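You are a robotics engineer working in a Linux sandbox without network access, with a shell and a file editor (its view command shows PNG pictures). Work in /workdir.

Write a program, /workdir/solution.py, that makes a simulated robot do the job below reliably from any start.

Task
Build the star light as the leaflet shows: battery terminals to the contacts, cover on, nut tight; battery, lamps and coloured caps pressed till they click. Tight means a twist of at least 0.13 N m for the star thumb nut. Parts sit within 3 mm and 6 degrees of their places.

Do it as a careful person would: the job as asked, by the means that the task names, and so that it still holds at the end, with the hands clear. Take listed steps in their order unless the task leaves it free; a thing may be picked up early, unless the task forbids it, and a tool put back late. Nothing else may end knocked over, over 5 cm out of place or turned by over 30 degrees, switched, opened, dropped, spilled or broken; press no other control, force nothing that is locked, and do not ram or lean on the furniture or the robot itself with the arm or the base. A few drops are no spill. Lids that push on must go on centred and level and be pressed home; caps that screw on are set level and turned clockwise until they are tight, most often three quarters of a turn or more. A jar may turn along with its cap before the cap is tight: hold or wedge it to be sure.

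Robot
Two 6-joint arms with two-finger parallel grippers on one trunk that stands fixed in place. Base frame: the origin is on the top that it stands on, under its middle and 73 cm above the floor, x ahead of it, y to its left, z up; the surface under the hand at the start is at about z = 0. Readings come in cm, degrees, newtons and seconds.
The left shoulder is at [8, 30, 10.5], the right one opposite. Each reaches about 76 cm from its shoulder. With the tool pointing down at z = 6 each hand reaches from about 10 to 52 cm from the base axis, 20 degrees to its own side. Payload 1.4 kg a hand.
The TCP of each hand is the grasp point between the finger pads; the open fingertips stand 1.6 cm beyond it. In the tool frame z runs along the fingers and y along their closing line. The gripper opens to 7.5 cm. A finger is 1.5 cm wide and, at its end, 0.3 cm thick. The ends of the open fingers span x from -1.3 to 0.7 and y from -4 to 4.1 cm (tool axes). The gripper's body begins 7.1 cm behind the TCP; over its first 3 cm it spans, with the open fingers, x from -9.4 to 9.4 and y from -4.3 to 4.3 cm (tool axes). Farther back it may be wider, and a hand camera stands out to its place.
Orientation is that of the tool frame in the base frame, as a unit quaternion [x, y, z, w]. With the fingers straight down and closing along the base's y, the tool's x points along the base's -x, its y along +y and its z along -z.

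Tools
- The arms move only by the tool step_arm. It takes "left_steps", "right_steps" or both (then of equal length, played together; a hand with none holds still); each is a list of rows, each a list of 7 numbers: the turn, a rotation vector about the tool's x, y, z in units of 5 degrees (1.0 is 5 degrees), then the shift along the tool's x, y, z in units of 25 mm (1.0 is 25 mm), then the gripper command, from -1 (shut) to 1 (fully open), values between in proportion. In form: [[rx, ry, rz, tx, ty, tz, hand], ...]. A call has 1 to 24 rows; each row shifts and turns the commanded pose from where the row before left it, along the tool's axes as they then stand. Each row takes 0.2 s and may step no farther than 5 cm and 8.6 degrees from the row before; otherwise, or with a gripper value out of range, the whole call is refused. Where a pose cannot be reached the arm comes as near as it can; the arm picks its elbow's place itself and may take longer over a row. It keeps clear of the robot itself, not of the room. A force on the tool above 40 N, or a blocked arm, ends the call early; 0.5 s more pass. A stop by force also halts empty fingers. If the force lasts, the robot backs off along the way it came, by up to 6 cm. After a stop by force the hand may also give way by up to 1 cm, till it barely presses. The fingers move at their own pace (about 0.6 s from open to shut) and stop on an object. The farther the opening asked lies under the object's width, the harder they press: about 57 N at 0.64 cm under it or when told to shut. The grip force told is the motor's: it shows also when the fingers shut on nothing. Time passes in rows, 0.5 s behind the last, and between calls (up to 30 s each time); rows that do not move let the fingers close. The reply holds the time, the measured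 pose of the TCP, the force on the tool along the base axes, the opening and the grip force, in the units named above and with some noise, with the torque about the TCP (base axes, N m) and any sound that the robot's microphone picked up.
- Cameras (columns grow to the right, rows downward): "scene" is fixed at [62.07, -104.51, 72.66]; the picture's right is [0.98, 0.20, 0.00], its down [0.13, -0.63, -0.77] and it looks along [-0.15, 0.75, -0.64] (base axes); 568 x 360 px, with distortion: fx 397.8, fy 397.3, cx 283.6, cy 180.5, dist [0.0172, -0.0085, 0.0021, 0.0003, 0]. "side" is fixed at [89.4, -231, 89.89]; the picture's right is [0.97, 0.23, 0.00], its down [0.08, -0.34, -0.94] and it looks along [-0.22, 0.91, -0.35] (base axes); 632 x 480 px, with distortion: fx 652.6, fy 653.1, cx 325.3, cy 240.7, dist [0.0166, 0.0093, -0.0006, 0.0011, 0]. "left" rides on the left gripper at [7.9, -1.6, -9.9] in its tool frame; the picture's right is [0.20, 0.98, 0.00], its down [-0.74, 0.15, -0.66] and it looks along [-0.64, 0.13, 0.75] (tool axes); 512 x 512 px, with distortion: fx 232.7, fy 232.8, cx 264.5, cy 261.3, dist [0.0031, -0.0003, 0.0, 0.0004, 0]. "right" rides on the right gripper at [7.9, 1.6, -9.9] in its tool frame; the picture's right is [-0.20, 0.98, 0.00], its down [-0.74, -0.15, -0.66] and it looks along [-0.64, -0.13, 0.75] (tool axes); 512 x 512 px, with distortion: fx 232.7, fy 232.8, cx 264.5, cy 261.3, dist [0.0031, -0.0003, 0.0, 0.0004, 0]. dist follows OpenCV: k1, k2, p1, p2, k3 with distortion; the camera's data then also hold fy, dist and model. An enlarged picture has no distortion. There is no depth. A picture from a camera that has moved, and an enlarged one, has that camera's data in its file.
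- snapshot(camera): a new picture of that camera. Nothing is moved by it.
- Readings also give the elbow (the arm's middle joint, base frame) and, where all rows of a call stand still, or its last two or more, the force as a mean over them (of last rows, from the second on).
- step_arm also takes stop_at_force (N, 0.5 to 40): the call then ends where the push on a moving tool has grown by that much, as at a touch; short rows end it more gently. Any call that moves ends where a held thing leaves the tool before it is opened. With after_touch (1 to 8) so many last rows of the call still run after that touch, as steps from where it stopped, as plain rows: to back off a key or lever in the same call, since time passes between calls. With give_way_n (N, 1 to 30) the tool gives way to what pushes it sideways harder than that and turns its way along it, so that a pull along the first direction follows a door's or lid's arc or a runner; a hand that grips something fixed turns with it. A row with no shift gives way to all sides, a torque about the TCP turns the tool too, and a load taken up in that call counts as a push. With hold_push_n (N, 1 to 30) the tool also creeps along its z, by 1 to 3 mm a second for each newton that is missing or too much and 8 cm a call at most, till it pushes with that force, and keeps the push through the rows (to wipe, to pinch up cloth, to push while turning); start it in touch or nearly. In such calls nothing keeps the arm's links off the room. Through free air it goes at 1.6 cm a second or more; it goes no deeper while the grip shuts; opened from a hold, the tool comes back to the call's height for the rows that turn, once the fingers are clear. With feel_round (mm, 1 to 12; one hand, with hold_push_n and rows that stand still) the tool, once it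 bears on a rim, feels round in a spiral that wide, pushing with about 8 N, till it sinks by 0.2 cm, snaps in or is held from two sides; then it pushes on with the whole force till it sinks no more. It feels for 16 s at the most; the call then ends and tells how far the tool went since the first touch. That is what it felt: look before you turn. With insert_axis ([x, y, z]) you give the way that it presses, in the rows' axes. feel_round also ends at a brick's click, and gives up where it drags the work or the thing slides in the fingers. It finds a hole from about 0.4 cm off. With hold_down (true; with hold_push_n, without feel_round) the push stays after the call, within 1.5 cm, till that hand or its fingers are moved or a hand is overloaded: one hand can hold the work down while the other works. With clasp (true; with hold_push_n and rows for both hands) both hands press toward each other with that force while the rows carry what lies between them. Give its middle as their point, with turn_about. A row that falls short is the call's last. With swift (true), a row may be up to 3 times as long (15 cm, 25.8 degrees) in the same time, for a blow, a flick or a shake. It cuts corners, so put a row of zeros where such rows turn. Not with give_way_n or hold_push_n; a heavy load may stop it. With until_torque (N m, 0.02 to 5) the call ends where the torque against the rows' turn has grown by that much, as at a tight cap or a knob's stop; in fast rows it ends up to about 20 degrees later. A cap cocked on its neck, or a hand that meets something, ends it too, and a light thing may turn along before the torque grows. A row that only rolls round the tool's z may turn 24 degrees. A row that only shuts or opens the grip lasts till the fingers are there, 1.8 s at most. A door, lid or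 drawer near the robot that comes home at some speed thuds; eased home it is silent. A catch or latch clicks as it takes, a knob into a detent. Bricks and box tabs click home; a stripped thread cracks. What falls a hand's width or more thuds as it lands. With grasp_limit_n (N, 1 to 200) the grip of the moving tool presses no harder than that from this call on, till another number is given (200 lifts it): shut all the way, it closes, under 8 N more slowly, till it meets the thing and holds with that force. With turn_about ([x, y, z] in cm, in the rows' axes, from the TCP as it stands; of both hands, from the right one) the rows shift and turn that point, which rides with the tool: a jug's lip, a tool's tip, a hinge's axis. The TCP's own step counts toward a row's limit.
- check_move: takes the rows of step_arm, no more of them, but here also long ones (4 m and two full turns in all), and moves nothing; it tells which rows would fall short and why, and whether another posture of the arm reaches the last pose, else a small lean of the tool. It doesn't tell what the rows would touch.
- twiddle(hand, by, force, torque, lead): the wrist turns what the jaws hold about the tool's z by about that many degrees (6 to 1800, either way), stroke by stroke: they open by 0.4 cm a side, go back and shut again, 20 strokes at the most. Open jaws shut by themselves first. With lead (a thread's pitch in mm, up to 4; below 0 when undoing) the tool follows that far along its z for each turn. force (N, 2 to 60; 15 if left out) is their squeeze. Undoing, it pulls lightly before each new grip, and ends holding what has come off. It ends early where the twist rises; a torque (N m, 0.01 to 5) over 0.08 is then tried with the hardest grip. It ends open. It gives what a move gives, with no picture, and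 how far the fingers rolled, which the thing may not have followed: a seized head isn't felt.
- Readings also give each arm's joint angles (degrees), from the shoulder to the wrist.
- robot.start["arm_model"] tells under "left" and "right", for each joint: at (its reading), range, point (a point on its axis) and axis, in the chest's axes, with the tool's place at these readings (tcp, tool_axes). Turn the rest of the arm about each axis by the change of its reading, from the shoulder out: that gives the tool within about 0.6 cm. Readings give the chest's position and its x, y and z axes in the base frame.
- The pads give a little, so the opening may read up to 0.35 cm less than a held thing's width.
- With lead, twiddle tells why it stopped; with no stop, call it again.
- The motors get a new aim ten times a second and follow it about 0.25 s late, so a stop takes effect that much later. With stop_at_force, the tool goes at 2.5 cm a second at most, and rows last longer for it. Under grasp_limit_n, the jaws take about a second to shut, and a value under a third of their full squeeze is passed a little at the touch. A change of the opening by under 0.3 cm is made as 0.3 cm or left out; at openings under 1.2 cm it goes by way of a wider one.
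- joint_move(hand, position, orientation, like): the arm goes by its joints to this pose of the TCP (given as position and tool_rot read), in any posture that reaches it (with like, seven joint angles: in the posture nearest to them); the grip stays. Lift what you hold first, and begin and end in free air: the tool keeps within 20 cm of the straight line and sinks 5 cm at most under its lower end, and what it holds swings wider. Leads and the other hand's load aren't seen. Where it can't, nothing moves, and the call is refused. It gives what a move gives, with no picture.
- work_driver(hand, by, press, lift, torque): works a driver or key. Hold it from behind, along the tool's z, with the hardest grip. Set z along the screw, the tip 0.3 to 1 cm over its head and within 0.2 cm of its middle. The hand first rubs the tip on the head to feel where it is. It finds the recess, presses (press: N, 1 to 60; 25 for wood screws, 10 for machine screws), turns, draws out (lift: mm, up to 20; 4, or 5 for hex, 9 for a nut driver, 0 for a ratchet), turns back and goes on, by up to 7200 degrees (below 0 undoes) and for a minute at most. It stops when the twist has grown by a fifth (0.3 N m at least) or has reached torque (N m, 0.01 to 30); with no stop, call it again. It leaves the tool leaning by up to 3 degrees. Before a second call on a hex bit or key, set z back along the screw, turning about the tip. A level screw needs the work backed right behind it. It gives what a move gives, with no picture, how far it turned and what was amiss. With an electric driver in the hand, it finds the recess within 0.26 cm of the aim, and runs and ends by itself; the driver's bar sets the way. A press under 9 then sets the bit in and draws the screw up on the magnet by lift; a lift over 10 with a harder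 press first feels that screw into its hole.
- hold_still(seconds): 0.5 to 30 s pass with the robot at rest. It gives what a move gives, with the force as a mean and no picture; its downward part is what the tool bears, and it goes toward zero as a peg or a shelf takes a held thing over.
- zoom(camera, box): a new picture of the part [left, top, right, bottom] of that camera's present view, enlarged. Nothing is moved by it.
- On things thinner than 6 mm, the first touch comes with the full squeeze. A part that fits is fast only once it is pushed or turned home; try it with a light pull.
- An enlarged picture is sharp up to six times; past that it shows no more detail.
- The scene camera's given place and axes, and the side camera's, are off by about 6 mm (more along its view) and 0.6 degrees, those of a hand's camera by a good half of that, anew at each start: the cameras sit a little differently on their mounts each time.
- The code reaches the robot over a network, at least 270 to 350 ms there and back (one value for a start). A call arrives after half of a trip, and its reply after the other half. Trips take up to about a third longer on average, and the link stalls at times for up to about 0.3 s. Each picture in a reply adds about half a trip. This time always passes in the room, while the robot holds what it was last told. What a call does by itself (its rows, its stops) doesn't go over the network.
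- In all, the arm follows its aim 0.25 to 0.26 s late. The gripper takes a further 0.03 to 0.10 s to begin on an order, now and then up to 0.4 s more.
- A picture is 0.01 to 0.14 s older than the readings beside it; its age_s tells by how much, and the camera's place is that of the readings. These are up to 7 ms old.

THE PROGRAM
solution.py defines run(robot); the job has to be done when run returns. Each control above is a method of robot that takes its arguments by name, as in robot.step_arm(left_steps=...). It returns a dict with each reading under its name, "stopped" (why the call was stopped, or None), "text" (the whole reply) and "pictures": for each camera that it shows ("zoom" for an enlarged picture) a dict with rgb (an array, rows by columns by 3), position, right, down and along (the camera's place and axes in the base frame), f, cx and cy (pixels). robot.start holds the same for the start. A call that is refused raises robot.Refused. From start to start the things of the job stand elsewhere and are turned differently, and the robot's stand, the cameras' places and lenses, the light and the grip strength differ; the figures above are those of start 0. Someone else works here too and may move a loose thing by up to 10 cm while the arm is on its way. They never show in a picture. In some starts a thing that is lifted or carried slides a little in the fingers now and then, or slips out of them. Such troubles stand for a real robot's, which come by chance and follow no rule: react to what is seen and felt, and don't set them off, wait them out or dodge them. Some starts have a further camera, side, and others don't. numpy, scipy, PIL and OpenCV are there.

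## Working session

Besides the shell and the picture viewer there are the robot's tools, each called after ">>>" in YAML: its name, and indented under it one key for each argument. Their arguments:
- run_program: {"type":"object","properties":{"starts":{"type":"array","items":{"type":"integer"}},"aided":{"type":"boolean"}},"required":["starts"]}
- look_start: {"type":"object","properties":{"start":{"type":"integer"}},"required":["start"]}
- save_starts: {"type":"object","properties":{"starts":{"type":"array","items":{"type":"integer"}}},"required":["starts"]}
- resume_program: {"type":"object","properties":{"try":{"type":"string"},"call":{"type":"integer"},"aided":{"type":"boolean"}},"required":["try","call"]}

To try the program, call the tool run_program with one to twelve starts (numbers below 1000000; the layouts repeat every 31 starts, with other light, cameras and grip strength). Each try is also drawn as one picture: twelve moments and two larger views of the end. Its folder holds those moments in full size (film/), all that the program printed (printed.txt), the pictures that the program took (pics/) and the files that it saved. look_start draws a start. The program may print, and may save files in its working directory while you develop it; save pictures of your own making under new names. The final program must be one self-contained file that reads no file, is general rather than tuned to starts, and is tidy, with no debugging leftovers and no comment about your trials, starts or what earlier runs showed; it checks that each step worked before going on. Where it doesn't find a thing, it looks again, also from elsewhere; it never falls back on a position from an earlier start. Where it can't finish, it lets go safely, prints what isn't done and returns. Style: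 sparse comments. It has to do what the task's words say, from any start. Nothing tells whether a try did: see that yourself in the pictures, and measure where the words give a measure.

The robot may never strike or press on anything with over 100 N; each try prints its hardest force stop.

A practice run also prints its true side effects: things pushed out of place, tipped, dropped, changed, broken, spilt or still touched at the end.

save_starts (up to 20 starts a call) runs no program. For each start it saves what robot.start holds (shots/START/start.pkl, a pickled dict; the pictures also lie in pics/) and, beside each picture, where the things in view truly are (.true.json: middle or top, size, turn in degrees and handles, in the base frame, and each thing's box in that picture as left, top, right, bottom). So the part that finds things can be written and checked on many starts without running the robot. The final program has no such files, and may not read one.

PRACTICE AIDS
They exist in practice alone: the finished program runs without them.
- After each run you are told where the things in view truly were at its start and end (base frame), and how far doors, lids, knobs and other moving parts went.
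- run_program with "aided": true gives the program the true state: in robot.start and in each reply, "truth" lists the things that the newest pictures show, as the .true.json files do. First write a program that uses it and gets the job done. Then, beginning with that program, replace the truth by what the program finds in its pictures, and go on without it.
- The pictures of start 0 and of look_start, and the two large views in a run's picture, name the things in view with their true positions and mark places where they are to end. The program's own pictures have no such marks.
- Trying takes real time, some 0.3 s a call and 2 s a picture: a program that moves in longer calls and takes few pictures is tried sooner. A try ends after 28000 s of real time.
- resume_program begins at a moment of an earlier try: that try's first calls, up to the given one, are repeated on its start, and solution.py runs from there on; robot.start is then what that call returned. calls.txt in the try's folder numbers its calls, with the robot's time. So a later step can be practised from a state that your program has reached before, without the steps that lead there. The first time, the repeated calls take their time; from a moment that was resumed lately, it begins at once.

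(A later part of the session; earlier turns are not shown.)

```bash
cd /workdir; wc -l src/*; cat build.py; cat dev/wrap_full.py; cat src/a_geometry.py src/b_models.py
```

```text
   145 src/a_geometry.py
   142 src/b_models.py
   297 src/c_vision.py
    87 src/d_space.py
   227 src/e_arm.py
   243 src/f_parts.py
   124 src/g_bench.py
    60 src/h_plan.py
   104 src/i_find.py
   221 src/j_handle.py
   254 src/k_fit.py
   117 src/l_job.py
  2021 total
import glob,sys,re
src="\n\n".join(open(f).read().rstrip()+"\n" for f in sorted(glob.glob('/workdir/src/*.py')))
open('/workdir/dev/core.py','w').write(src.replace('DEG = np.pi / 180','from lib2 import log, dump, checkpoint\nDEG = np.pi / 180'))
clean="".join(l for l in src.splitlines(True) if '#DBG' not in l)
open('/workdir/dev/clean.py','w').write(clean)
if 'sol' in sys.argv: open('/workdir/solution.py','w').write(clean)
import sys; sys.path.insert(0,'/workdir/dev')
from exp import *
import core
def run(robot):
    core.run(Rec(robot))
"""Builds the star light: battery, cover, nut, lamps, caps. Units: cm, degrees, newtons."""
import os

for _name in ("OMP_NUM_THREADS", "OPENBLAS_NUM_THREADS"):
    os.environ.setdefault(_name, "1")

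import copy
import itertools
from collections import namedtuple
from functools import cached_property

import cv2
import numpy as np
from scipy.ndimage import gaussian_filter1d
from scipy.optimize import least_squares
from scipy.spatial import ConvexHull
from scipy.spatial.transform import Rotation

DEG = np.pi / 180
X, Y, Z = np.eye(3)


# ---------------------------------------------------------------- geometry

def rot(axis, angle):
    vec = np.asarray(axis, float) * np.asarray(angle, float)[..., None] * DEG
    size, K = np.linalg.norm(vec, axis=-1)[..., None, None], np.cross(np.eye(3), vec[..., None, :])
    return np.eye(3) + np.sinc(size / np.pi) * K + 0.5 * np.sinc(size / (2 * np.pi)) ** 2 * (K @ K)


def pose(R=np.eye(3), p=(0, 0, 0)):
    R, p = np.asarray(R, float), np.asarray(p, float)
    T = np.zeros(np.broadcast_shapes(R.shape[:-2], p.shape[:-1]) + (4, 4))
    T[..., :3, :3], T[..., :3, 3], T[..., 3, 3] = R, p, 1
    return T


def shift(x=0.0, y=0.0, z=0.0):
    return pose(p=(x, y, z))


def inv(T):
    R = np.swapaxes(T[..., :3, :3], -1, -2)
    return pose(R, -(R @ T[..., :3, 3:])[..., 0])


def apply(T, points):
    points = np.asarray(points, float)
    if points.ndim == 1:
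        return T[..., :3, :3] @ points + T[..., :3, 3]
    return points @ np.swapaxes(T[..., :3, :3], -1, -2) + T[..., None, :3, 3]


def twist(x):
    return pose(rot(x[3:6], 1.0), x[:3])


def untwist(T):
    turn = Rotation.from_matrix(T[..., :3, :3].reshape(-1, 3, 3)).as_rotvec() / DEG
    return np.concatenate([T[..., :3, 3], turn.reshape(T.shape[:-2] + (3,))], -1)


def unit(v):
    v = np.asarray(v, float)
    return v / np.maximum(np.linalg.norm(v, axis=-1, keepdims=True), 1e-9)


def norm(v):
    return np.linalg.norm(v, axis=-1)


def angle_between(a, b):
    return np.arccos(np.clip((unit(a) * unit(b)).sum(-1), -1, 1)) / DEG


def heading(v):
    return np.arctan2(v[..., 1], v[..., 0]) / DEG


def swing(a, b):
    """The shortest rotation that takes direction a to direction b."""
    return rot(unit(np.cross(a, b)), angle_between(a, b))


def blend(A, B, t):
    turn = untwist(inv(A) @ B)[3:]
    t = np.asarray(t, float)
    return pose(A[:3, :3] @ rot(turn, t), A[:3, 3] + t[..., None] * (B[:3, 3] - A[:3, 3]))


def grid(*axes):
    return np.array(list(itertools.product(*axes)), float).T


# -------------------------------------------------------------- kinematics

UPPER, FORE, BEND, WRIST = 26.4, 25.224, 13.76, 7.4
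TOOL = np.array([4.4, 0, 16.63])
LOW = np.array([-140, -85, 31, -86, 18, -115.0])
HIGH = np.array([165, 112, 170, 86, 162, 115.0])


def forward(base, q):
    """Tool pose, and the places of elbow, wrist pitch joint, wrist motor and wrist centre."""
    q = np.moveaxis(np.asarray(q, float), -1, 0)
    A = rot(Z, q[0])
    elbow = base + 2 * A[..., 0] + UPPER * (A @ rot(Y, q[1]))[..., 2]
    pitch = elbow + FORE * (A @ rot(Y, q[1] + q[2] - BEND))[..., 2]
    B = A @ rot(Y, q[1] + q[2] + q[3])
    centre = pitch + WRIST * B[..., 2]
    R = B @ rot(X, q[4] - 90) @ rot(Z, q[5])
    return pose(R, centre + R @ TOOL), np.stack([elbow, pitch, centre - 5.5 * B[..., 0], centre], -2)


def inverse(base, T, stretch=False):
    """Joint angles of a tool pose; out of reach they are NaN, or with `stretch` the nearest."""
    R = T[..., :3, :3]
    w = T[..., :3, 3] - R @ TOOL - base
    yaw = heading(w)
    M = rot(Z, -yaw) @ R
    pitch = np.arctan2(M[..., 0, 2], M[..., 2, 2]) / DEG % 360
    M = rot(Y, -pitch) @ M
    side = np.arctan2(-M[..., 1, 2], M[..., 2, 2]) / DEG
    roll = heading((rot(X, -side) @ M)[..., 0])
    r = np.hypot(w[..., 0], w[..., 1]) - 2 - WRIST * np.sin(pitch * DEG)
    h = w[..., 2] - WRIST * np.cos(pitch * DEG)
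    c = (r * r + h * h - UPPER ** 2 - FORE ** 2) / (2 * UPPER * FORE)
    bend = np.arccos(np.clip(c, -1, 1) if stretch else np.where(np.abs(c) <= 1, c, np.nan))
    shoulder = (np.arctan2(r, h) - np.arctan2(FORE * np.sin(bend), UPPER + FORE * np.cos(bend))) / DEG
    elbow = bend / DEG + BEND
    return np.stack([yaw, shoulder, elbow, pitch - shoulder - elbow, side + 90, roll], -1)


def leeway(q):
    return np.nan_to_num(np.minimum(q - LOW, HIGH - q).min(-1), nan=-99.0)


def bent(q, flex):
    """True joint angles from the motors': an offset each, and a sag with the hand's lever about the joint."""
    upper, fore, pitch, side = (a * DEG for a in (q[..., 1], q[..., 1] + q[..., 2] - BEND, q[..., 1:4].sum(-1),
                                                  q[..., 4] - 90))
    hand = (WRIST + 4 * np.cos(side)) * np.sin(pitch)
    elbow = FORE * np.sin(fore) + hand
    levers = 0 * hand, UPPER * np.sin(upper) + elbow - 35, elbow - 28, hand, 4 * np.sin(side) * np.cos(pitch), 0 * hand
    return q + flex[0] + flex[1] * np.stack(levers, -1)
# ------------------------------------------------------------------ models

# Colours as they look once the mat is balanced to MAT.
MAT, WOOD, GOLD, WHITE = (115, 125, 128), (215, 190, 135), (185, 155, 65), (220, 220, 205)
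GREY, BLACK, METAL = (135, 137, 137), (50, 50, 50), (141, 143, 145)
COLLAR, CREAM, BRASS = (215, 219, 217), (218, 217, 185), (186, 154, 68)
TEAL, NAVY, BAND = (77, 172, 172), (45, 105, 148), (210, 180, 65)
CAP_COLOURS = {"red": (209, 67, 58), "green": (86, 169, 89), "yellow": (224, 197, 67),
               "blue": (69, 123, 193), "pink": (208, 129, 159)}

# The kit's frame lies under the star's middle, x towards the stud, y away from the label.
BOARD_TOP, FLOOR, WALL_TOP, SOCKET_TOP, STUD_TOP = 0.9, 2.5, 3.15, 3.71, 5.7
STUD_X, SOCKET_RING = 2.8, 8.84
# The leaflet's view from above: direction of each colour's socket.
SOCKETS = {"red": 90, "green": 18, "yellow": -54, "blue": -126, "pink": 162}


class Solid:
    """A convex piece of one colour; traced pieces give edges to fit on."""

    def __init__(self, points, colour, traced=True):
        self.points, self.colour, self.traced = np.array(points, float), colour, traced
        hull = ConvexHull(self.points)
        self.planes = np.unique(hull.equations.round(6), axis=0)
        edges = np.array([(*np.delete(corners, k), i, j)
                          for i, corners in enumerate(hull.simplices) for k, j in enumerate(hull.neighbors[i])
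                          if j > i and hull.equations[i, :3] @ hull.equations[j, :3] < 0.9999])
        self.ends, self.sides = edges[:, :2], hull.equations[edges[:, 2:]]
        self.middle = self.points.mean(0)
        self.radius = norm(self.points - self.middle).max()


class Body:
    def __init__(self, solids, T=np.eye(4)):
        self.solids, self.T = solids, T

    @property
    def p(self):
        return self.T[:3, 3]

    @cached_property
    def points(self):
        return np.vstack([s.points for s in self.solids])

    def at(self, T):
        return Body(self.solids, T)


def box(x0, x1, y0, y1, z0, z1):
    return grid((x0, x1), (y0, y1), (z0, z1)).T


def lathe(profile, at=(0, 0), sides=24):
    a = np.arange(sides) * 2 * np.pi / sides
    return np.vstack([np.c_[at[0] + r * np.cos(a), at[1] + r * np.sin(a), np.full(sides, z)] for r, z in profile])


def polar(radius, angle):
    return radius * np.array([np.cos(angle * DEG), np.sin(angle * DEG)])


def star_solids():
    rim = [polar(7.93 if k % 2 else 15.85, 90 + 36 * k) for k in range(10)]
    solids = []
    for k, a in enumerate(rim):
        b = rim[k - 1]
        n = 0.145 * unit((b - a)[::-1] * (1, -1))
        solids.append(Solid([(*(e + s * n), z) for e in (a, b) for s in (1, -1) for z in (0.97, WALL_TOP)], GOLD))
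        if k % 2 == 0:
            kite = (a, b, rim[k + 1], (0, 0))
            solids.append(Solid([(*e, z) for e in kite for z in (BOARD_TOP, FLOOR)], WHITE, False))
    for angle in SOCKETS.values():
        ring = [(1.55, FLOOR), (1.55, SOCKET_TOP - 0.17), (1.38, SOCKET_TOP)]
        solids.append(Solid(lathe(ring, polar(SOCKET_RING, angle)), GREY))
    for piece in ((-3.7, 1.82, 1.365, 1.61), (-3.7, 1.82, -1.61, -1.365), (1.58, 1.82, -1.61, 1.61)):
        solids.append(Solid(box(*piece, FLOOR, 2.87), BLACK))
    return solids + [
        Solid(box(-3.7, -3.4, -1.78, 1.78, FLOOR, 3.85), None, False),
        Solid(box(-1.4, 1.4, -7.32, -5.83, FLOOR, FLOOR + 0.15), BLACK),
        Solid(lathe([(0.245, FLOOR), (0.245, STUD_TOP - 0.2), (0.15, STUD_TOP)], (STUD_X, 0), 12), (165, 165, 165))]


def board_solids():
    return [Solid(box(-33.5, 33.5, -14.7, 16.85, 0.8, BOARD_TOP), MAT),
            Solid(box(-33.75, 33.75, -14.9, 17.05, 0, 0.8), (170, 130, 80), False),
            Solid(box(-33.4, -10.64, 10.86, 13.5, BOARD_TOP, 2.1), WOOD),
            Solid(box(-100, 61, -41, 39, -2, 0), WOOD, False)]


def lamp_solids():
    """Round parts have their axis along z, a lamp or cap with its dome upwards."""
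    dome = [(0.675, 0.56), (0.675, 0.87), (0.625, 1.1), (0.475, 1.3), (0.275, 1.42), (0.07, 1.47)]
    return [Solid(lathe([(0.375, -1.5), (0.495, -1.4), (0.495, -0.5)]), METAL),
            Solid(lathe([(0.785, -0.5), (0.785, 0.49), (0.715, 0.56)]), (195, 197, 197)), Solid(lathe(dome), CREAM)]


def cap_solids(colour):
    return [Solid(lathe([(1.915, -2.24), (1.915, 1.07), (1.61, 1.75), (0.8, 2.28)]), colour),
            Solid(lathe([(1.62, -2.26), (1.62, -2.23)]), np.multiply(colour, 0.4))]


def nut_solids():
    return [Solid(lathe([(1.178, -0.7), (1.178, 0.7)]), BRASS),
            Solid(lathe([(0.277, -0.71), (0.277, 0.71)], sides=12), (55, 40, 15))]


def battery_solids():
    """The terminals point along -x."""
    block = np.vstack([box(0.11 * x - 2.0, 2.39 - 0.11 * x, 0.11 * y - 1.3, 1.3 - 0.11 * y, 0.11 * z - 0.86,
                           0.86 - 0.11 * z) for x, y, z in 1 - np.eye(3)])
    band = np.minimum(block[block[:, 2] > 0] * 1.004, (-1.05, 2, 2))
    studs = [Solid(lathe([(r, -2.39), (r, -2)], (0, y), 12)[:, ::-1], METAL) for r, y in ((0.4, 0.64), (0.3, -0.645))]
    return [Solid(block, NAVY), Solid(band, BAND)] + studs


def cover_solids():
    return [Solid(box(-4, 4, -2, 2, -1.15, 1.15), TEAL),
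            Solid(lathe([(0.355, 1.14), (0.355, 1.16)], (STUD_X, 0), 12), (20, 45, 45))]


def finger_points(side, gap):
    """Corners of a finger's blade and of its root, in the tool's frame."""
    blade = [(0.45, 0, 1.6), (-0.55, 0, 1.6), (0.45, 0.3, 1.6), (-0.55, 0.3, 1.6), (0.55, 0.2, -3.4),
             (-5.0, 0.2, -3.4), (0.55, 1.9, -3.4), (-5.0, 1.9, -3.4)]
    root = blade[4:] + [(x, y, z) for x in (0.55, -9.5) for y in (0.4, 3.1) for z in (-5.1, -6.9)]
    return [(np.array(piece) + (0, gap / 2, 0)) * (1, side, 1) for piece in (blade, root)]


def fingertip_solids(gap):
    end, waist, root = (box(x, 0.47, *y, z, z) + (0, gap / 2, 0) for x, y, z in (
        (-0.55, (0.07, 0.27), 1.58), (-2.4, (0.1, 0.76), -0.6), (-5, (0.2, 1.8), -3.4)))
    return [Solid(np.vstack([waist, piece]) * (1, side, 1), BLACK, piece is end)
            for piece in (end, root) for side in (1, -1)]


def hand_solids(gap):
    pieces = finger_points(1, gap) + finger_points(-1, gap) + [box(-9.5, 0.7, -4.5, 4.5, -14, -6.2)]
    return [Solid(piece, BLACK, False) for piece in pieces]


STAR, BOARD = Body(star_solids()), Body(board_solids())
KIT = Body(STAR.solids + BOARD.solids)
```

```bash
cd /workdir; cat src/c_vision.py src/d_space.py
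```

```text
# ------------------------------------------------------------------ vision

OPPONENT = np.array([[0.2, 0.2, 0.2], [0.8, -0.8, 0], [0.5, 0.5, -1]], np.float32)
UNKNOWN = (140, 135, 125)


def camera_pose(picture):
    axes = np.c_[picture["right"], picture["down"], picture["along"]]
    return pose(Rotation.from_matrix(axes).as_matrix(), picture["position"])


class View:
    """An undistorted picture with its camera's pose and the hand that is in its way."""

    def __init__(self, picture, gain=1.0):
        self.T, self.f, self.hand = camera_pose(picture), float(picture["f"]), []
        self.centre = np.array([picture["cx"], picture["cy"]], float) - 0.5
        self.rgb = (picture["rgb"][..., :3] * gain).astype(np.float32)
        if picture.get("dist") is not None:
            ideal = np.array([[self.f, 0, self.centre[0]], [0, self.f, self.centre[1]], [0, 0, 1]])
            real = ideal * [[1, 1, 1], [1, picture.get("fy", self.f) / self.f, 1], [1, 1, 1]]
            self.rgb = cv2.undistort(self.rgb, real, np.array(picture["dist"], float), None, ideal)
        self.size = np.array(self.rgb.shape[1::-1])

    @cached_property
    def features(self):
        return self.rgb @ OPPONENT.T

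    def move(self, T):
        self.T, self.hand = T @ self.T, [body.at(T @ body.T) for body in self.hand]

    def crop(self, point, span, scale):
        """The part round a point, `span` cm wide, at no more than `scale` pixels a cm."""
        shrink, view = min(1.0, scale / abs(self.scale(point))), copy.copy(self)
        half = span * abs(self.scale(point)) / 2
        low, high = (np.clip(self.project(point) + s * half, 0, self.size).astype(int) for s in (-1, 1))
        if (high - low).min() < 12:
            return None
        vars(view).pop("features", None)
        view.rgb = cv2.resize(self.rgb[low[1]:high[1], low[0]:high[0]], None, fx=shrink, fy=shrink,
                              interpolation=cv2.INTER_AREA)
        view.f, view.centre = self.f * shrink, (self.centre - low + 0.5) * shrink - 0.5
        view.size = np.array(view.rgb.shape[1::-1])
        return view

    def onto(self, pixels, height):
        """Where the rays through some pixels meet a level plane."""
        rays = self.rays(np.atleast_2d(pixels))
        return self.T[:3, 3] + rays * ((height - self.T[2, 3]) / np.minimum(rays[:, 2], -1e-3))[:, None]

    def project(self, points):
        local = apply(inv(self.T), points)
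        return local[..., :2] / np.maximum(local[..., 2:], 1e-3) * self.f + self.centre

    def rays(self, pixels):
        return np.c_[(pixels - self.centre) / self.f, np.ones(len(pixels))] @ self.T[:3, :3].T

    def inside(self, pixels, border=3):
        return ((pixels > border) & (pixels < self.size - 1 - border)).all(-1)

    def colours(self, pixels):
        return self.rgb[tuple(np.rint(pixels[:, ::-1]).astype(int).T)]

    def scale(self, point):
        return self.f / apply(inv(self.T), point)[2]

    def steepness(self, point):
        return unit(self.T[:3, 3] - point)[2]


def tone(rgb):
    """Colour coordinates in which shading counts for little: hue and saturation as a vector, and brightness."""
    rgb = np.asarray(rgb, np.float32) + 4
    total = rgb.sum(-1, keepdims=True)
    return np.concatenate([rgb[..., ::2] / total - 1 / 3, 0.06 * np.log(total)], -1)


def misfit(tones, colour, palest=0.45, deepest=1.6):
    """How far some tones lie from a colour that gloss may pale and shade may deepen."""
    own = tone(colour)
    hue = own[..., :2]
    depth = np.clip((tones[..., :2] * hue).sum(-1) / ((hue * hue).sum(-1) + 1e-6), palest, deepest)
    return np.hypot(norm(tones[..., :2] - depth[..., None] * hue), tones[..., 2] - own[..., 2])


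def cast(bodies, origin, rays):
    """For each ray the first solid met (100 * body + solid, or -1), its colour and the depth."""
    depth, owner = np.full(len(rays), np.inf), np.full(len(rays), -1)
    colour = np.tile(np.array(UNKNOWN, float), (len(rays), 1))
    square = (rays * rays).sum(1)
    for b, body in enumerate(bodies):
        o, d = apply(inv(body.T), origin), rays @ body.T[:3, :3]
        for k, solid in enumerate(body.solids):
            m = solid.middle - o
            near = np.nonzero(m @ m - (d @ m) ** 2 / square < solid.radius ** 2)[0]
            if not len(near):
                continue
            slope = d[near] @ solid.planes[:, :3].T
            t = -(solid.planes[:, :3] @ o + solid.planes[:, 3]) / np.where(np.abs(slope) < 1e-9, 1e-9, slope)
            enter, leave = np.where(slope < 0, t, -np.inf).max(1), np.where(slope >= 0, t, np.inf).min(1)
            hit = (enter < leave) & (enter > 0) & (enter < depth[near])
            at = near[hit]
            depth[at], owner[at] = enter[hit], 100 * b + k
            colour[at] = np.nan if solid.colour is None else solid.colour
    return owner, colour, depth


def outline(body, view, others, step):
    """Visible silhouette points of a body: places, picture normals, expected contrast, origin."""
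    eye, ahead = apply(inv(body.T), view.T[:3, 3]), view.T[:3, 2] @ body.T[:3, :3]
    rows = [np.zeros((0, 9))]
    for k, solid in enumerate(body.solids):
        facing = solid.sides @ np.r_[eye, 1]
        ends = solid.ends[(facing[:, 0] * facing[:, 1] < 0) & ((solid.points - eye) @ ahead > 1)[solid.ends].any(1)]
        if not solid.traced or not len(ends):
            continue
        a, b = apply(body.T, solid.points)[ends.T]
        near, far = ((e - view.T[:3, 3]) @ view.T[:3, 2] for e in (a, b))
        length = np.minimum(norm(b - a) * view.f / np.maximum((near + far) / 2, 10), 2500)
        total = np.r_[0, np.cumsum(length)]
        along = np.arange(step / 2, total[-1], step)
        e = np.searchsorted(total, along) - 1
        t = ((along - total[e]) / length[e])[:, None]
        places = a[e] + t * (b - a)[e]
        out = np.cross(places - view.T[:3, 3], (b - a)[e])
        out *= np.sign((out * (places - apply(body.T, solid.middle))).sum(1))[:, None]
        rows.append(np.c_[places, unit((out @ view.T[:3, :3])[:, :2]), np.full(len(e), k), ends[e], t])
    rows = np.vstack(rows)
    rows = rows[view.inside(view.project(rows[:, :3]))]
    pixels, normals, n = view.project(rows[:, :3]), rows[:, 3:5], len(rows)
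    rays = view.rays(np.vstack([pixels - 1.2 * normals, pixels + 1.2 * normals]))
    owner, colour, depth = cast([body] + others + view.hand, view.T[:3, 3], rays)
    contrast = (colour[n:] - colour[:n]) @ OPPONENT.T
    seen = (owner[:n] == rows[:, 5]) & (np.nan_to_num(norm(contrast)) > 10)
    seen &= (owner[n:] < 100) | (depth[n:] > depth[:n] - 1)
    return rows[seen, :3], normals[seen], contrast[seen], rows[seen, 5:]


def strips(view, pixels, normals, reach):
    """The picture across some edge points, in three strips side by side."""
    across, along = pixels[:, None] + np.arange(-reach, reach + 1)[:, None] * normals[:, None], normals[:, None, ::-1]
    return [cv2.remap(view.features, np.float32(across + along * (aside, -aside)), None, cv2.INTER_LINEAR,
                      borderMode=cv2.BORDER_REPLICATE) for aside in (-1.2, 0, 1.2)]


def edge_response(view, pixels, normals, contrast, reach, blur, shaded=False):
    """How well the picture shows the expected contrast at each offset; in shade either side may be the brighter."""
    slope = gaussian_filter1d(sum(strips(view, pixels, normals, reach + 3)), blur, axis=1, order=1)[:, 3:-3] * blur
    expected = np.array([contrast] + [contrast * (0, 1, 1) + step * X for step in (30, -30) if shaded])[:, :, None]
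    agreed = np.maximum((slope * unit(expected)).sum(-1), 0)
    return (agreed ** 3 / (norm(slope) + 1) ** 2 / np.clip(norm(expected), 20, 60)).max(0)


def nearest_edges(response, reach):
    offsets, rows = np.arange(-reach, reach + 1), np.arange(len(response))
    peak = np.zeros(response.shape, bool)
    peak[:, 1:-1] = (response[:, 1:-1] >= response[:, :-2]) & (response[:, 1:-1] > response[:, 2:])
    merit = peak * np.minimum(response, 0.9) * np.exp(-1.1 * (offsets / reach) ** 2)
    j = np.clip(merit.argmax(1), 1, 2 * reach - 1)
    a, b, c = response[rows, j - 1], response[rows, j], response[rows, j + 1]
    found = offsets[j] + np.clip(0.5 * (a - c) / np.minimum(a - 2 * b + c, -1e-6), -0.5, 0.5)
    return found, np.where(peak[rows, j] & (b > 0.12), np.minimum(b / 0.45, 1), 0)


def edge_jacobian(view, places, normals, frame):
    local = apply(inv(view.T), places)
    pull = np.c_[normals, -(normals * local[:, :2]).sum(1) / local[:, 2]] * view.f / local[:, 2:]
    pull = pull @ view.T[:3, :3].T @ frame[:3, :3]
    return np.c_[pull, np.cross(apply(inv(frame), places), pull) * DEG]


class Fit:
    """Moves a body until its outline lies on the pictures' edges.

    sigma is the prior spread of the move in `frame`; slack that of each camera's own error.
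    Reaches of 10 px and more are searched at random, shorter ones solved by least squares.
    """

    def __init__(self, body, views, others, sigma, frame=None, reaches=(24, 12, 6, 4, 3), slack=0.0, step=5,
                 shaded=False):
        frame = pose(p=body.p) if frame is None else frame
        self.T, self.support, self.count, self.information = body.T, 0.0, 0, np.zeros((6, 6))
        spread = np.r_[sigma, np.repeat([max(slack * abs(v.scale(body.p)), 1e-3) for v in views], 2)]
        x, rng = np.zeros(len(spread)), np.random.default_rng(0)
        for reach in reaches:
            rows, responses = [], []
            for k, view in enumerate(views):
                places, normals, contrast, _ = outline(body.at(self.T), view, others, step)
                if not len(places):
                    continue
                own = slice(6 + 2 * k, 8 + 2 * k)
                J = np.zeros((len(places), len(x)))
                J[:, :6], J[:, own] = edge_jacobian(view, places, normals, frame @ shift(*x[:3])), normals
                rows.append(J)
                responses.append(edge_response(view, view.project(places) + x[own], normals, contrast, reach,
                                               1 + reach / 24, shaded))
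            if sum(map(len, rows)) < 8:
                self.support = 0.0
                return
            J, response = np.vstack(rows), np.vstack(responses)
            if reach >= 10:
                x = x + self.search(J, response, reach, x, spread, rng)
            else:
                x = x + self.solve(J, response, reach, x, spread)
            self.T = frame @ twist(x) @ inv(frame) @ body.T
        self.move = x[:6]

    @staticmethod
    def search(J, response, reach, x, spread, rng):
        cover = np.linalg.inv(np.diag(spread ** -2.0) + J.T @ J / len(J) * (2.5 / reach) ** 2)
        mean, rows = np.zeros(len(x)), np.arange(len(J))
        for blur in np.array([1 / 6, 1 / 9, 1 / 14, 1 / 20]) * reach:
            merit = gaussian_filter1d(np.minimum(response, 0.6), max(blur, 0.8), axis=1) * max(blur, 1)
            merit[:, [0, -1]] = merit.mean()
            trials = mean + rng.standard_normal((700, len(x))) @ np.linalg.cholesky(cover).T
            score = merit[rows, np.clip(np.rint(trials @ J.T).astype(int) + reach, 0, 2 * reach)].mean(1)
            best = trials[np.argsort(0.004 * (((x + trials) / spread) ** 2).sum(1) - score)[:30]]
            mean, cover = best[:8].mean(0), np.cov(best.T) + 0.05 * cover
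        return mean

    def solve(self, J, response, reach, x, spread):
        found, strength = nearest_edges(response, reach)
        move, noise = np.zeros(len(x)), 1.5 * max(1.0, len(J) / 150) ** 0.5
        for _ in range(5):
            weight = strength / (1 + ((found - J @ move) / max(1.2, reach / 3)) ** 2) ** 2
            H = J.T @ (J * weight[:, None]) / noise ** 2
            move = np.linalg.solve(H + np.diag(spread ** -2.0), J.T @ (weight * found) / noise ** 2 - x / spread ** 2)
        self.support, self.count, self.information = weight.mean(), len(J), H[:6, :6]
        return move


def crispness(body, view, others):
    """The share of a body's outline along which an edge runs, however faint."""
    view = view.crop(body.p, 8, 24)
    if view is None or len((edge := outline(body, view, others, 2))[0]) < 8:
        return 0.0
    left, middle, right = (strip * (1.5, 1, 1) for strip in strips(view, view.project(edge[0]), edge[1], 6))
    across = norm(gaussian_filter1d(left + middle + right, 1, axis=1, order=1)) / 3
    along = norm(gaussian_filter1d(left - right, 1, axis=1)) / 2.4
    ridge = across[:, 5:8] - (across[:, 3:6] + across[:, 7:10]) / 2 - 1.5 * along[:, 5:8]
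    return np.clip(ridge.max(1) * 110 / max(np.median(middle[..., 0]), 30), 0, 1).mean()


def likeness(body, view, others):
    """The share of a body that is in sight, and how well the colours on and round it bear it out."""
    corners = view.project(apply(body.T, body.points))
    low, high = corners.min(0), corners.max(0)
    pixels = low + grid(*[np.linspace(-0.2, 1.2, 30)] * 2).T * (high - low)
    rays, eye = view.rays(pixels), view.T[:3, 3]
    own, colour, depth = cast([body], eye, rays)
    _, behind, other_depth = cast(others + view.hand, eye, rays)
    shown = view.inside(pixels, 1) & ~np.isnan(behind[:, 0])
    on, off = shown & (own >= 0) & (depth < other_depth), shown & (own < 0)
    if on.sum() < 15:
        return 0.0, 0.0
    seen = np.zeros((len(pixels), 3))
    seen[shown] = tone(view.colours(pixels[shown]))
    as_ground = misfit(seen, np.nan_to_num(behind), 0.8, 1.25)
    as_body, as_main = misfit(seen, colour), misfit(seen, np.median(colour[on], axis=0), 0.7)
    agree = np.where(as_body < as_ground, np.exp(-(as_body / 0.08) ** 2), 0)[on].sum()
    spill = ((as_main < 0.6 * as_ground) & (as_main < 0.05))[off].sum()
    expected, found = ((c - c.mean(0)) @ OPPONENT.T * (1, 1, 1.5) for c in (colour[on], view.colours(pixels[on])))
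    pattern = ((expected * found).mean() + 3) / ((expected ** 2).mean() + 3)
    return on.sum() / (own >= 0).sum(), agree / (on.sum() + spill) * np.clip(0.3 + 1.4 * pattern, 0.3, 1)


def mat_colours(view):
    pixels = grid(*(range(8, n - 8, 8) for n in view.size)).T
    colour = cast([KIT] + view.hand, view.T[:3, 3], view.rays(pixels))[1]
    on_mat = (colour == MAT).all(1)
    return view.colours(pixels[on_mat])


def find_kit(view):
    """The kit's pose in the base frame and the fit's support, from one picture of the whole table."""
    xs, ys, around = np.arange(-50.0, 130), np.arange(-90.0, 90), np.arange(-42.0, 43)
    pixels = view.project(np.c_[grid(xs, ys).T, np.full(len(xs) * len(ys), 2.0)]).astype(np.float32)
    pixels = pixels.reshape(len(xs), len(ys), 2)
    weights = np.float32([2, 0.5, 0.5])
    top = cv2.remap(cv2.GaussianBlur(view.features * weights, (0, 0), 1), pixels[..., 0], pixels[..., 1],
                    cv2.INTER_LINEAR, borderMode=cv2.BORDER_REPLICATE)
    plan = np.c_[grid(around, around).T, np.full(len(around) ** 2, -1000.0)]
    drawing = np.nan_to_num(cast([KIT], 1002 * Z, plan)[1], nan=60).astype(np.float32) @ OPPONENT.T * weights
    mask = ((np.abs(plan[:, 0]) < 37) & (np.abs(plan[:, 1]) < 19)).astype(np.float32)
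    shape, middle, guesses = (len(around),) * 2, len(around) // 2, []
    for yaw in range(0, 360, 4):
        turn = cv2.getRotationMatrix2D((middle, middle), yaw, 1)
        match = cv2.matchTemplate(top, cv2.warpAffine(drawing.reshape(shape + (3,)), turn, shape),
                                  cv2.TM_CCOEFF_NORMED, mask=cv2.warpAffine(mask.reshape(shape), turn, shape))
        match = np.where(np.abs(match) < 1, match, 0)
        i, j = np.unravel_index(match.argmax(), match.shape)
        guesses.append((match[i, j], pose(rot(Z, yaw), (xs[i + middle], ys[j + middle], 0))))
    guesses.sort(key=lambda guess: -guess[0])
    fits = [Fit(KIT.at(T), [view], [], [2, 2, 0.3, 0.3, 0.3, 4], reaches=(12, 6, 4, 3), step=3)
            for _, T in guesses[:10]]
    best = max(fits, key=lambda fit: fit.support)
    return best.T, best.support
# -------------------------------------------------------------- free space

CELL, CORNER, CELLS = 0.2, np.array([-70.0, -70.0]), np.array([700, 600])
# Room kept free behind the board for the leaflet and the things that stand beside it.
KEEP_OUT = Body([Solid(np.vstack([box(-5, 45, 19.5, 50, 0, 0.1), box(-5, 45, 29.5, 50, 32, 32.1)]), None, False),
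                 Solid(box(-34, -17, 25, 50, 0, 14.5), None, False),
                 Solid(box(-17, -4, 25.5, 50, 0, 9.5), None, False)])
# The robot's mast and the arms' feet, in the base frame.
STAND = Body([Solid(lathe([(4.7, 0), (4.7, 3.6)]), GREY, False),
              Solid(np.vstack([lathe([(3.3, 0), (3.3, 9)]), lathe([(2.5, 45)], (-10, 0))]), BLACK, False)]
             + [Solid(piece + (6, y, 0), BLACK, False) for y in (30, -30)
                for piece in (box(-4, 4, -10.2, 10.2, 0, 1), lathe([(5, 0), (5, 16)]))])


def stamp(heights, body):
    back = inv(body.T)
    for solid in body.solids:
        corners = (apply(body.T, solid.points)[:, :2] - CORNER) / CELL
        low, high = (np.clip(c, 0, CELLS).astype(int) for c in (corners.min(0), corners.max(0) + 2))
        xs, ys = ((np.arange(low[k], high[k]) * CELL + CORNER[k]).astype(np.float32) for k in (0, 1))
        top, bottom = (np.full((len(xs), len(ys)), v, np.float32) for v in (np.inf, -np.inf))
        for a, b, c, d in (solid.planes @ back).astype(np.float32):
            level = -(a * xs[:, None] + b * ys + d) / (c if abs(c) > 1e-4 else 1e-4)
            top, bottom = (top, np.maximum(bottom, level)) if c < -1e-4 else (np.minimum(top, level), bottom)
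        patch = heights[low[0]:high[0], low[1]:high[1]]
        patch[:] = np.where(top >= bottom, np.maximum(patch, top), patch)
    return heights


def lookup(heights, points):
    cells = np.rint((np.nan_to_num(points[..., :2]) - CORNER) / CELL).astype(int)
    return heights[np.clip(cells[..., 0], 0, CELLS[0] - 1), np.clip(cells[..., 1], 0, CELLS[1] - 1)]


def skin(points, spacing):
    """Points spread over the convex hull of some corners, the corners among them."""
    corners = np.asarray(points, float)
    cloud = [corners]
    for a, b, c in corners[ConvexHull(corners).simplices]:
        n = int(max(norm(b - a), norm(c - a), norm(c - b)) / spacing * 2) + 1
        u, v = grid(range(n + 1), range(n + 1)) / n
        cloud.append((a + u[:, None] * (b - a) + v[:, None] * (c - a))[u + v <= 1.001])
    cloud = np.vstack(cloud)
    first = np.unique(np.rint(cloud / spacing), axis=0, return_index=True)[1]
    return np.vstack([corners, cloud[first[first >= len(corners)]]])


BLADE, ROOT = (skin(piece, spacing) for piece, spacing in zip(finger_points(1, 0), (0.45, 1.4)))
HOUSING = np.vstack([skin(piece, 1.8) for piece in (
    box(-9.5, 0.7, -4.4, 4.4, -9, -6.9), lathe([(3.4, -18), (3.4, -9)], (-4.4, 0), 8),
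    apply(pose(rot(Z, 11.5) @ rot(Y, -41), (7.9, 1.6, -9.9)), box(-1.1, 1.1, -1.1, 1.1, -2.1, 0.1)),
    [*box(7, 8, 1, 2, -11, -10), *box(-2, -1, 0.5, 1.5, -16, -14)])])


def on_fingers(T, points, gap):
    """Some points of each finger, for tool poses and openings."""
    half = (np.asarray(gap) / 2)[..., None, None] * T[..., None, :3, 1]
    return np.concatenate([apply(T, points) + half, apply(T, points * (1, -1, 1)) - half], -2)


class Space:
    """A height map of all that stands on the table; the hand has to stay above it."""

    def __init__(self, ground, bodies):
        self.heights, self.layers = ground.copy(), {}
        for body in bodies:
            stamp(self.heights, body)

    def room(self, points, margin):
        """The least height of each set of points over what lies within the margin of them."""
        size = 2 * int(round(margin / CELL)) + 1
        if size not in self.layers:
            shape = cv2.MORPH_ELLIPSE if size < 20 else cv2.MORPH_RECT
            self.layers[size] = cv2.dilate(self.heights, cv2.getStructuringElement(shape, (size, size)))
        return (points[..., 2] - lookup(self.layers[size], points)).min(-1, initial=np.inf)

    def hand_rooms(self, T, width, opening, margin):
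        """The room under the gripper's body and under its fingers, as they close from `opening` over a width."""
        body = np.minimum(self.room(apply(T, HOUSING), margin + 0.8),
                          self.room(on_fingers(T, ROOT, width + opening / 2), margin + 0.6 + opening / 4))
        gaps = {0, opening}
        return body - 0.2, np.min([self.room(on_fingers(T, BLADE, width + gap), margin) for gap in gaps], 0)

    def link_room(self, joints):
        share = np.linspace(0, 1, 6)[:, None]
        forearm = joints[..., :1, :] * (1 - share) + joints[..., 1:2, :] * share
        return self.room(np.concatenate([forearm, joints[..., 2:, :]], -2), 4.4) - 4.5
```

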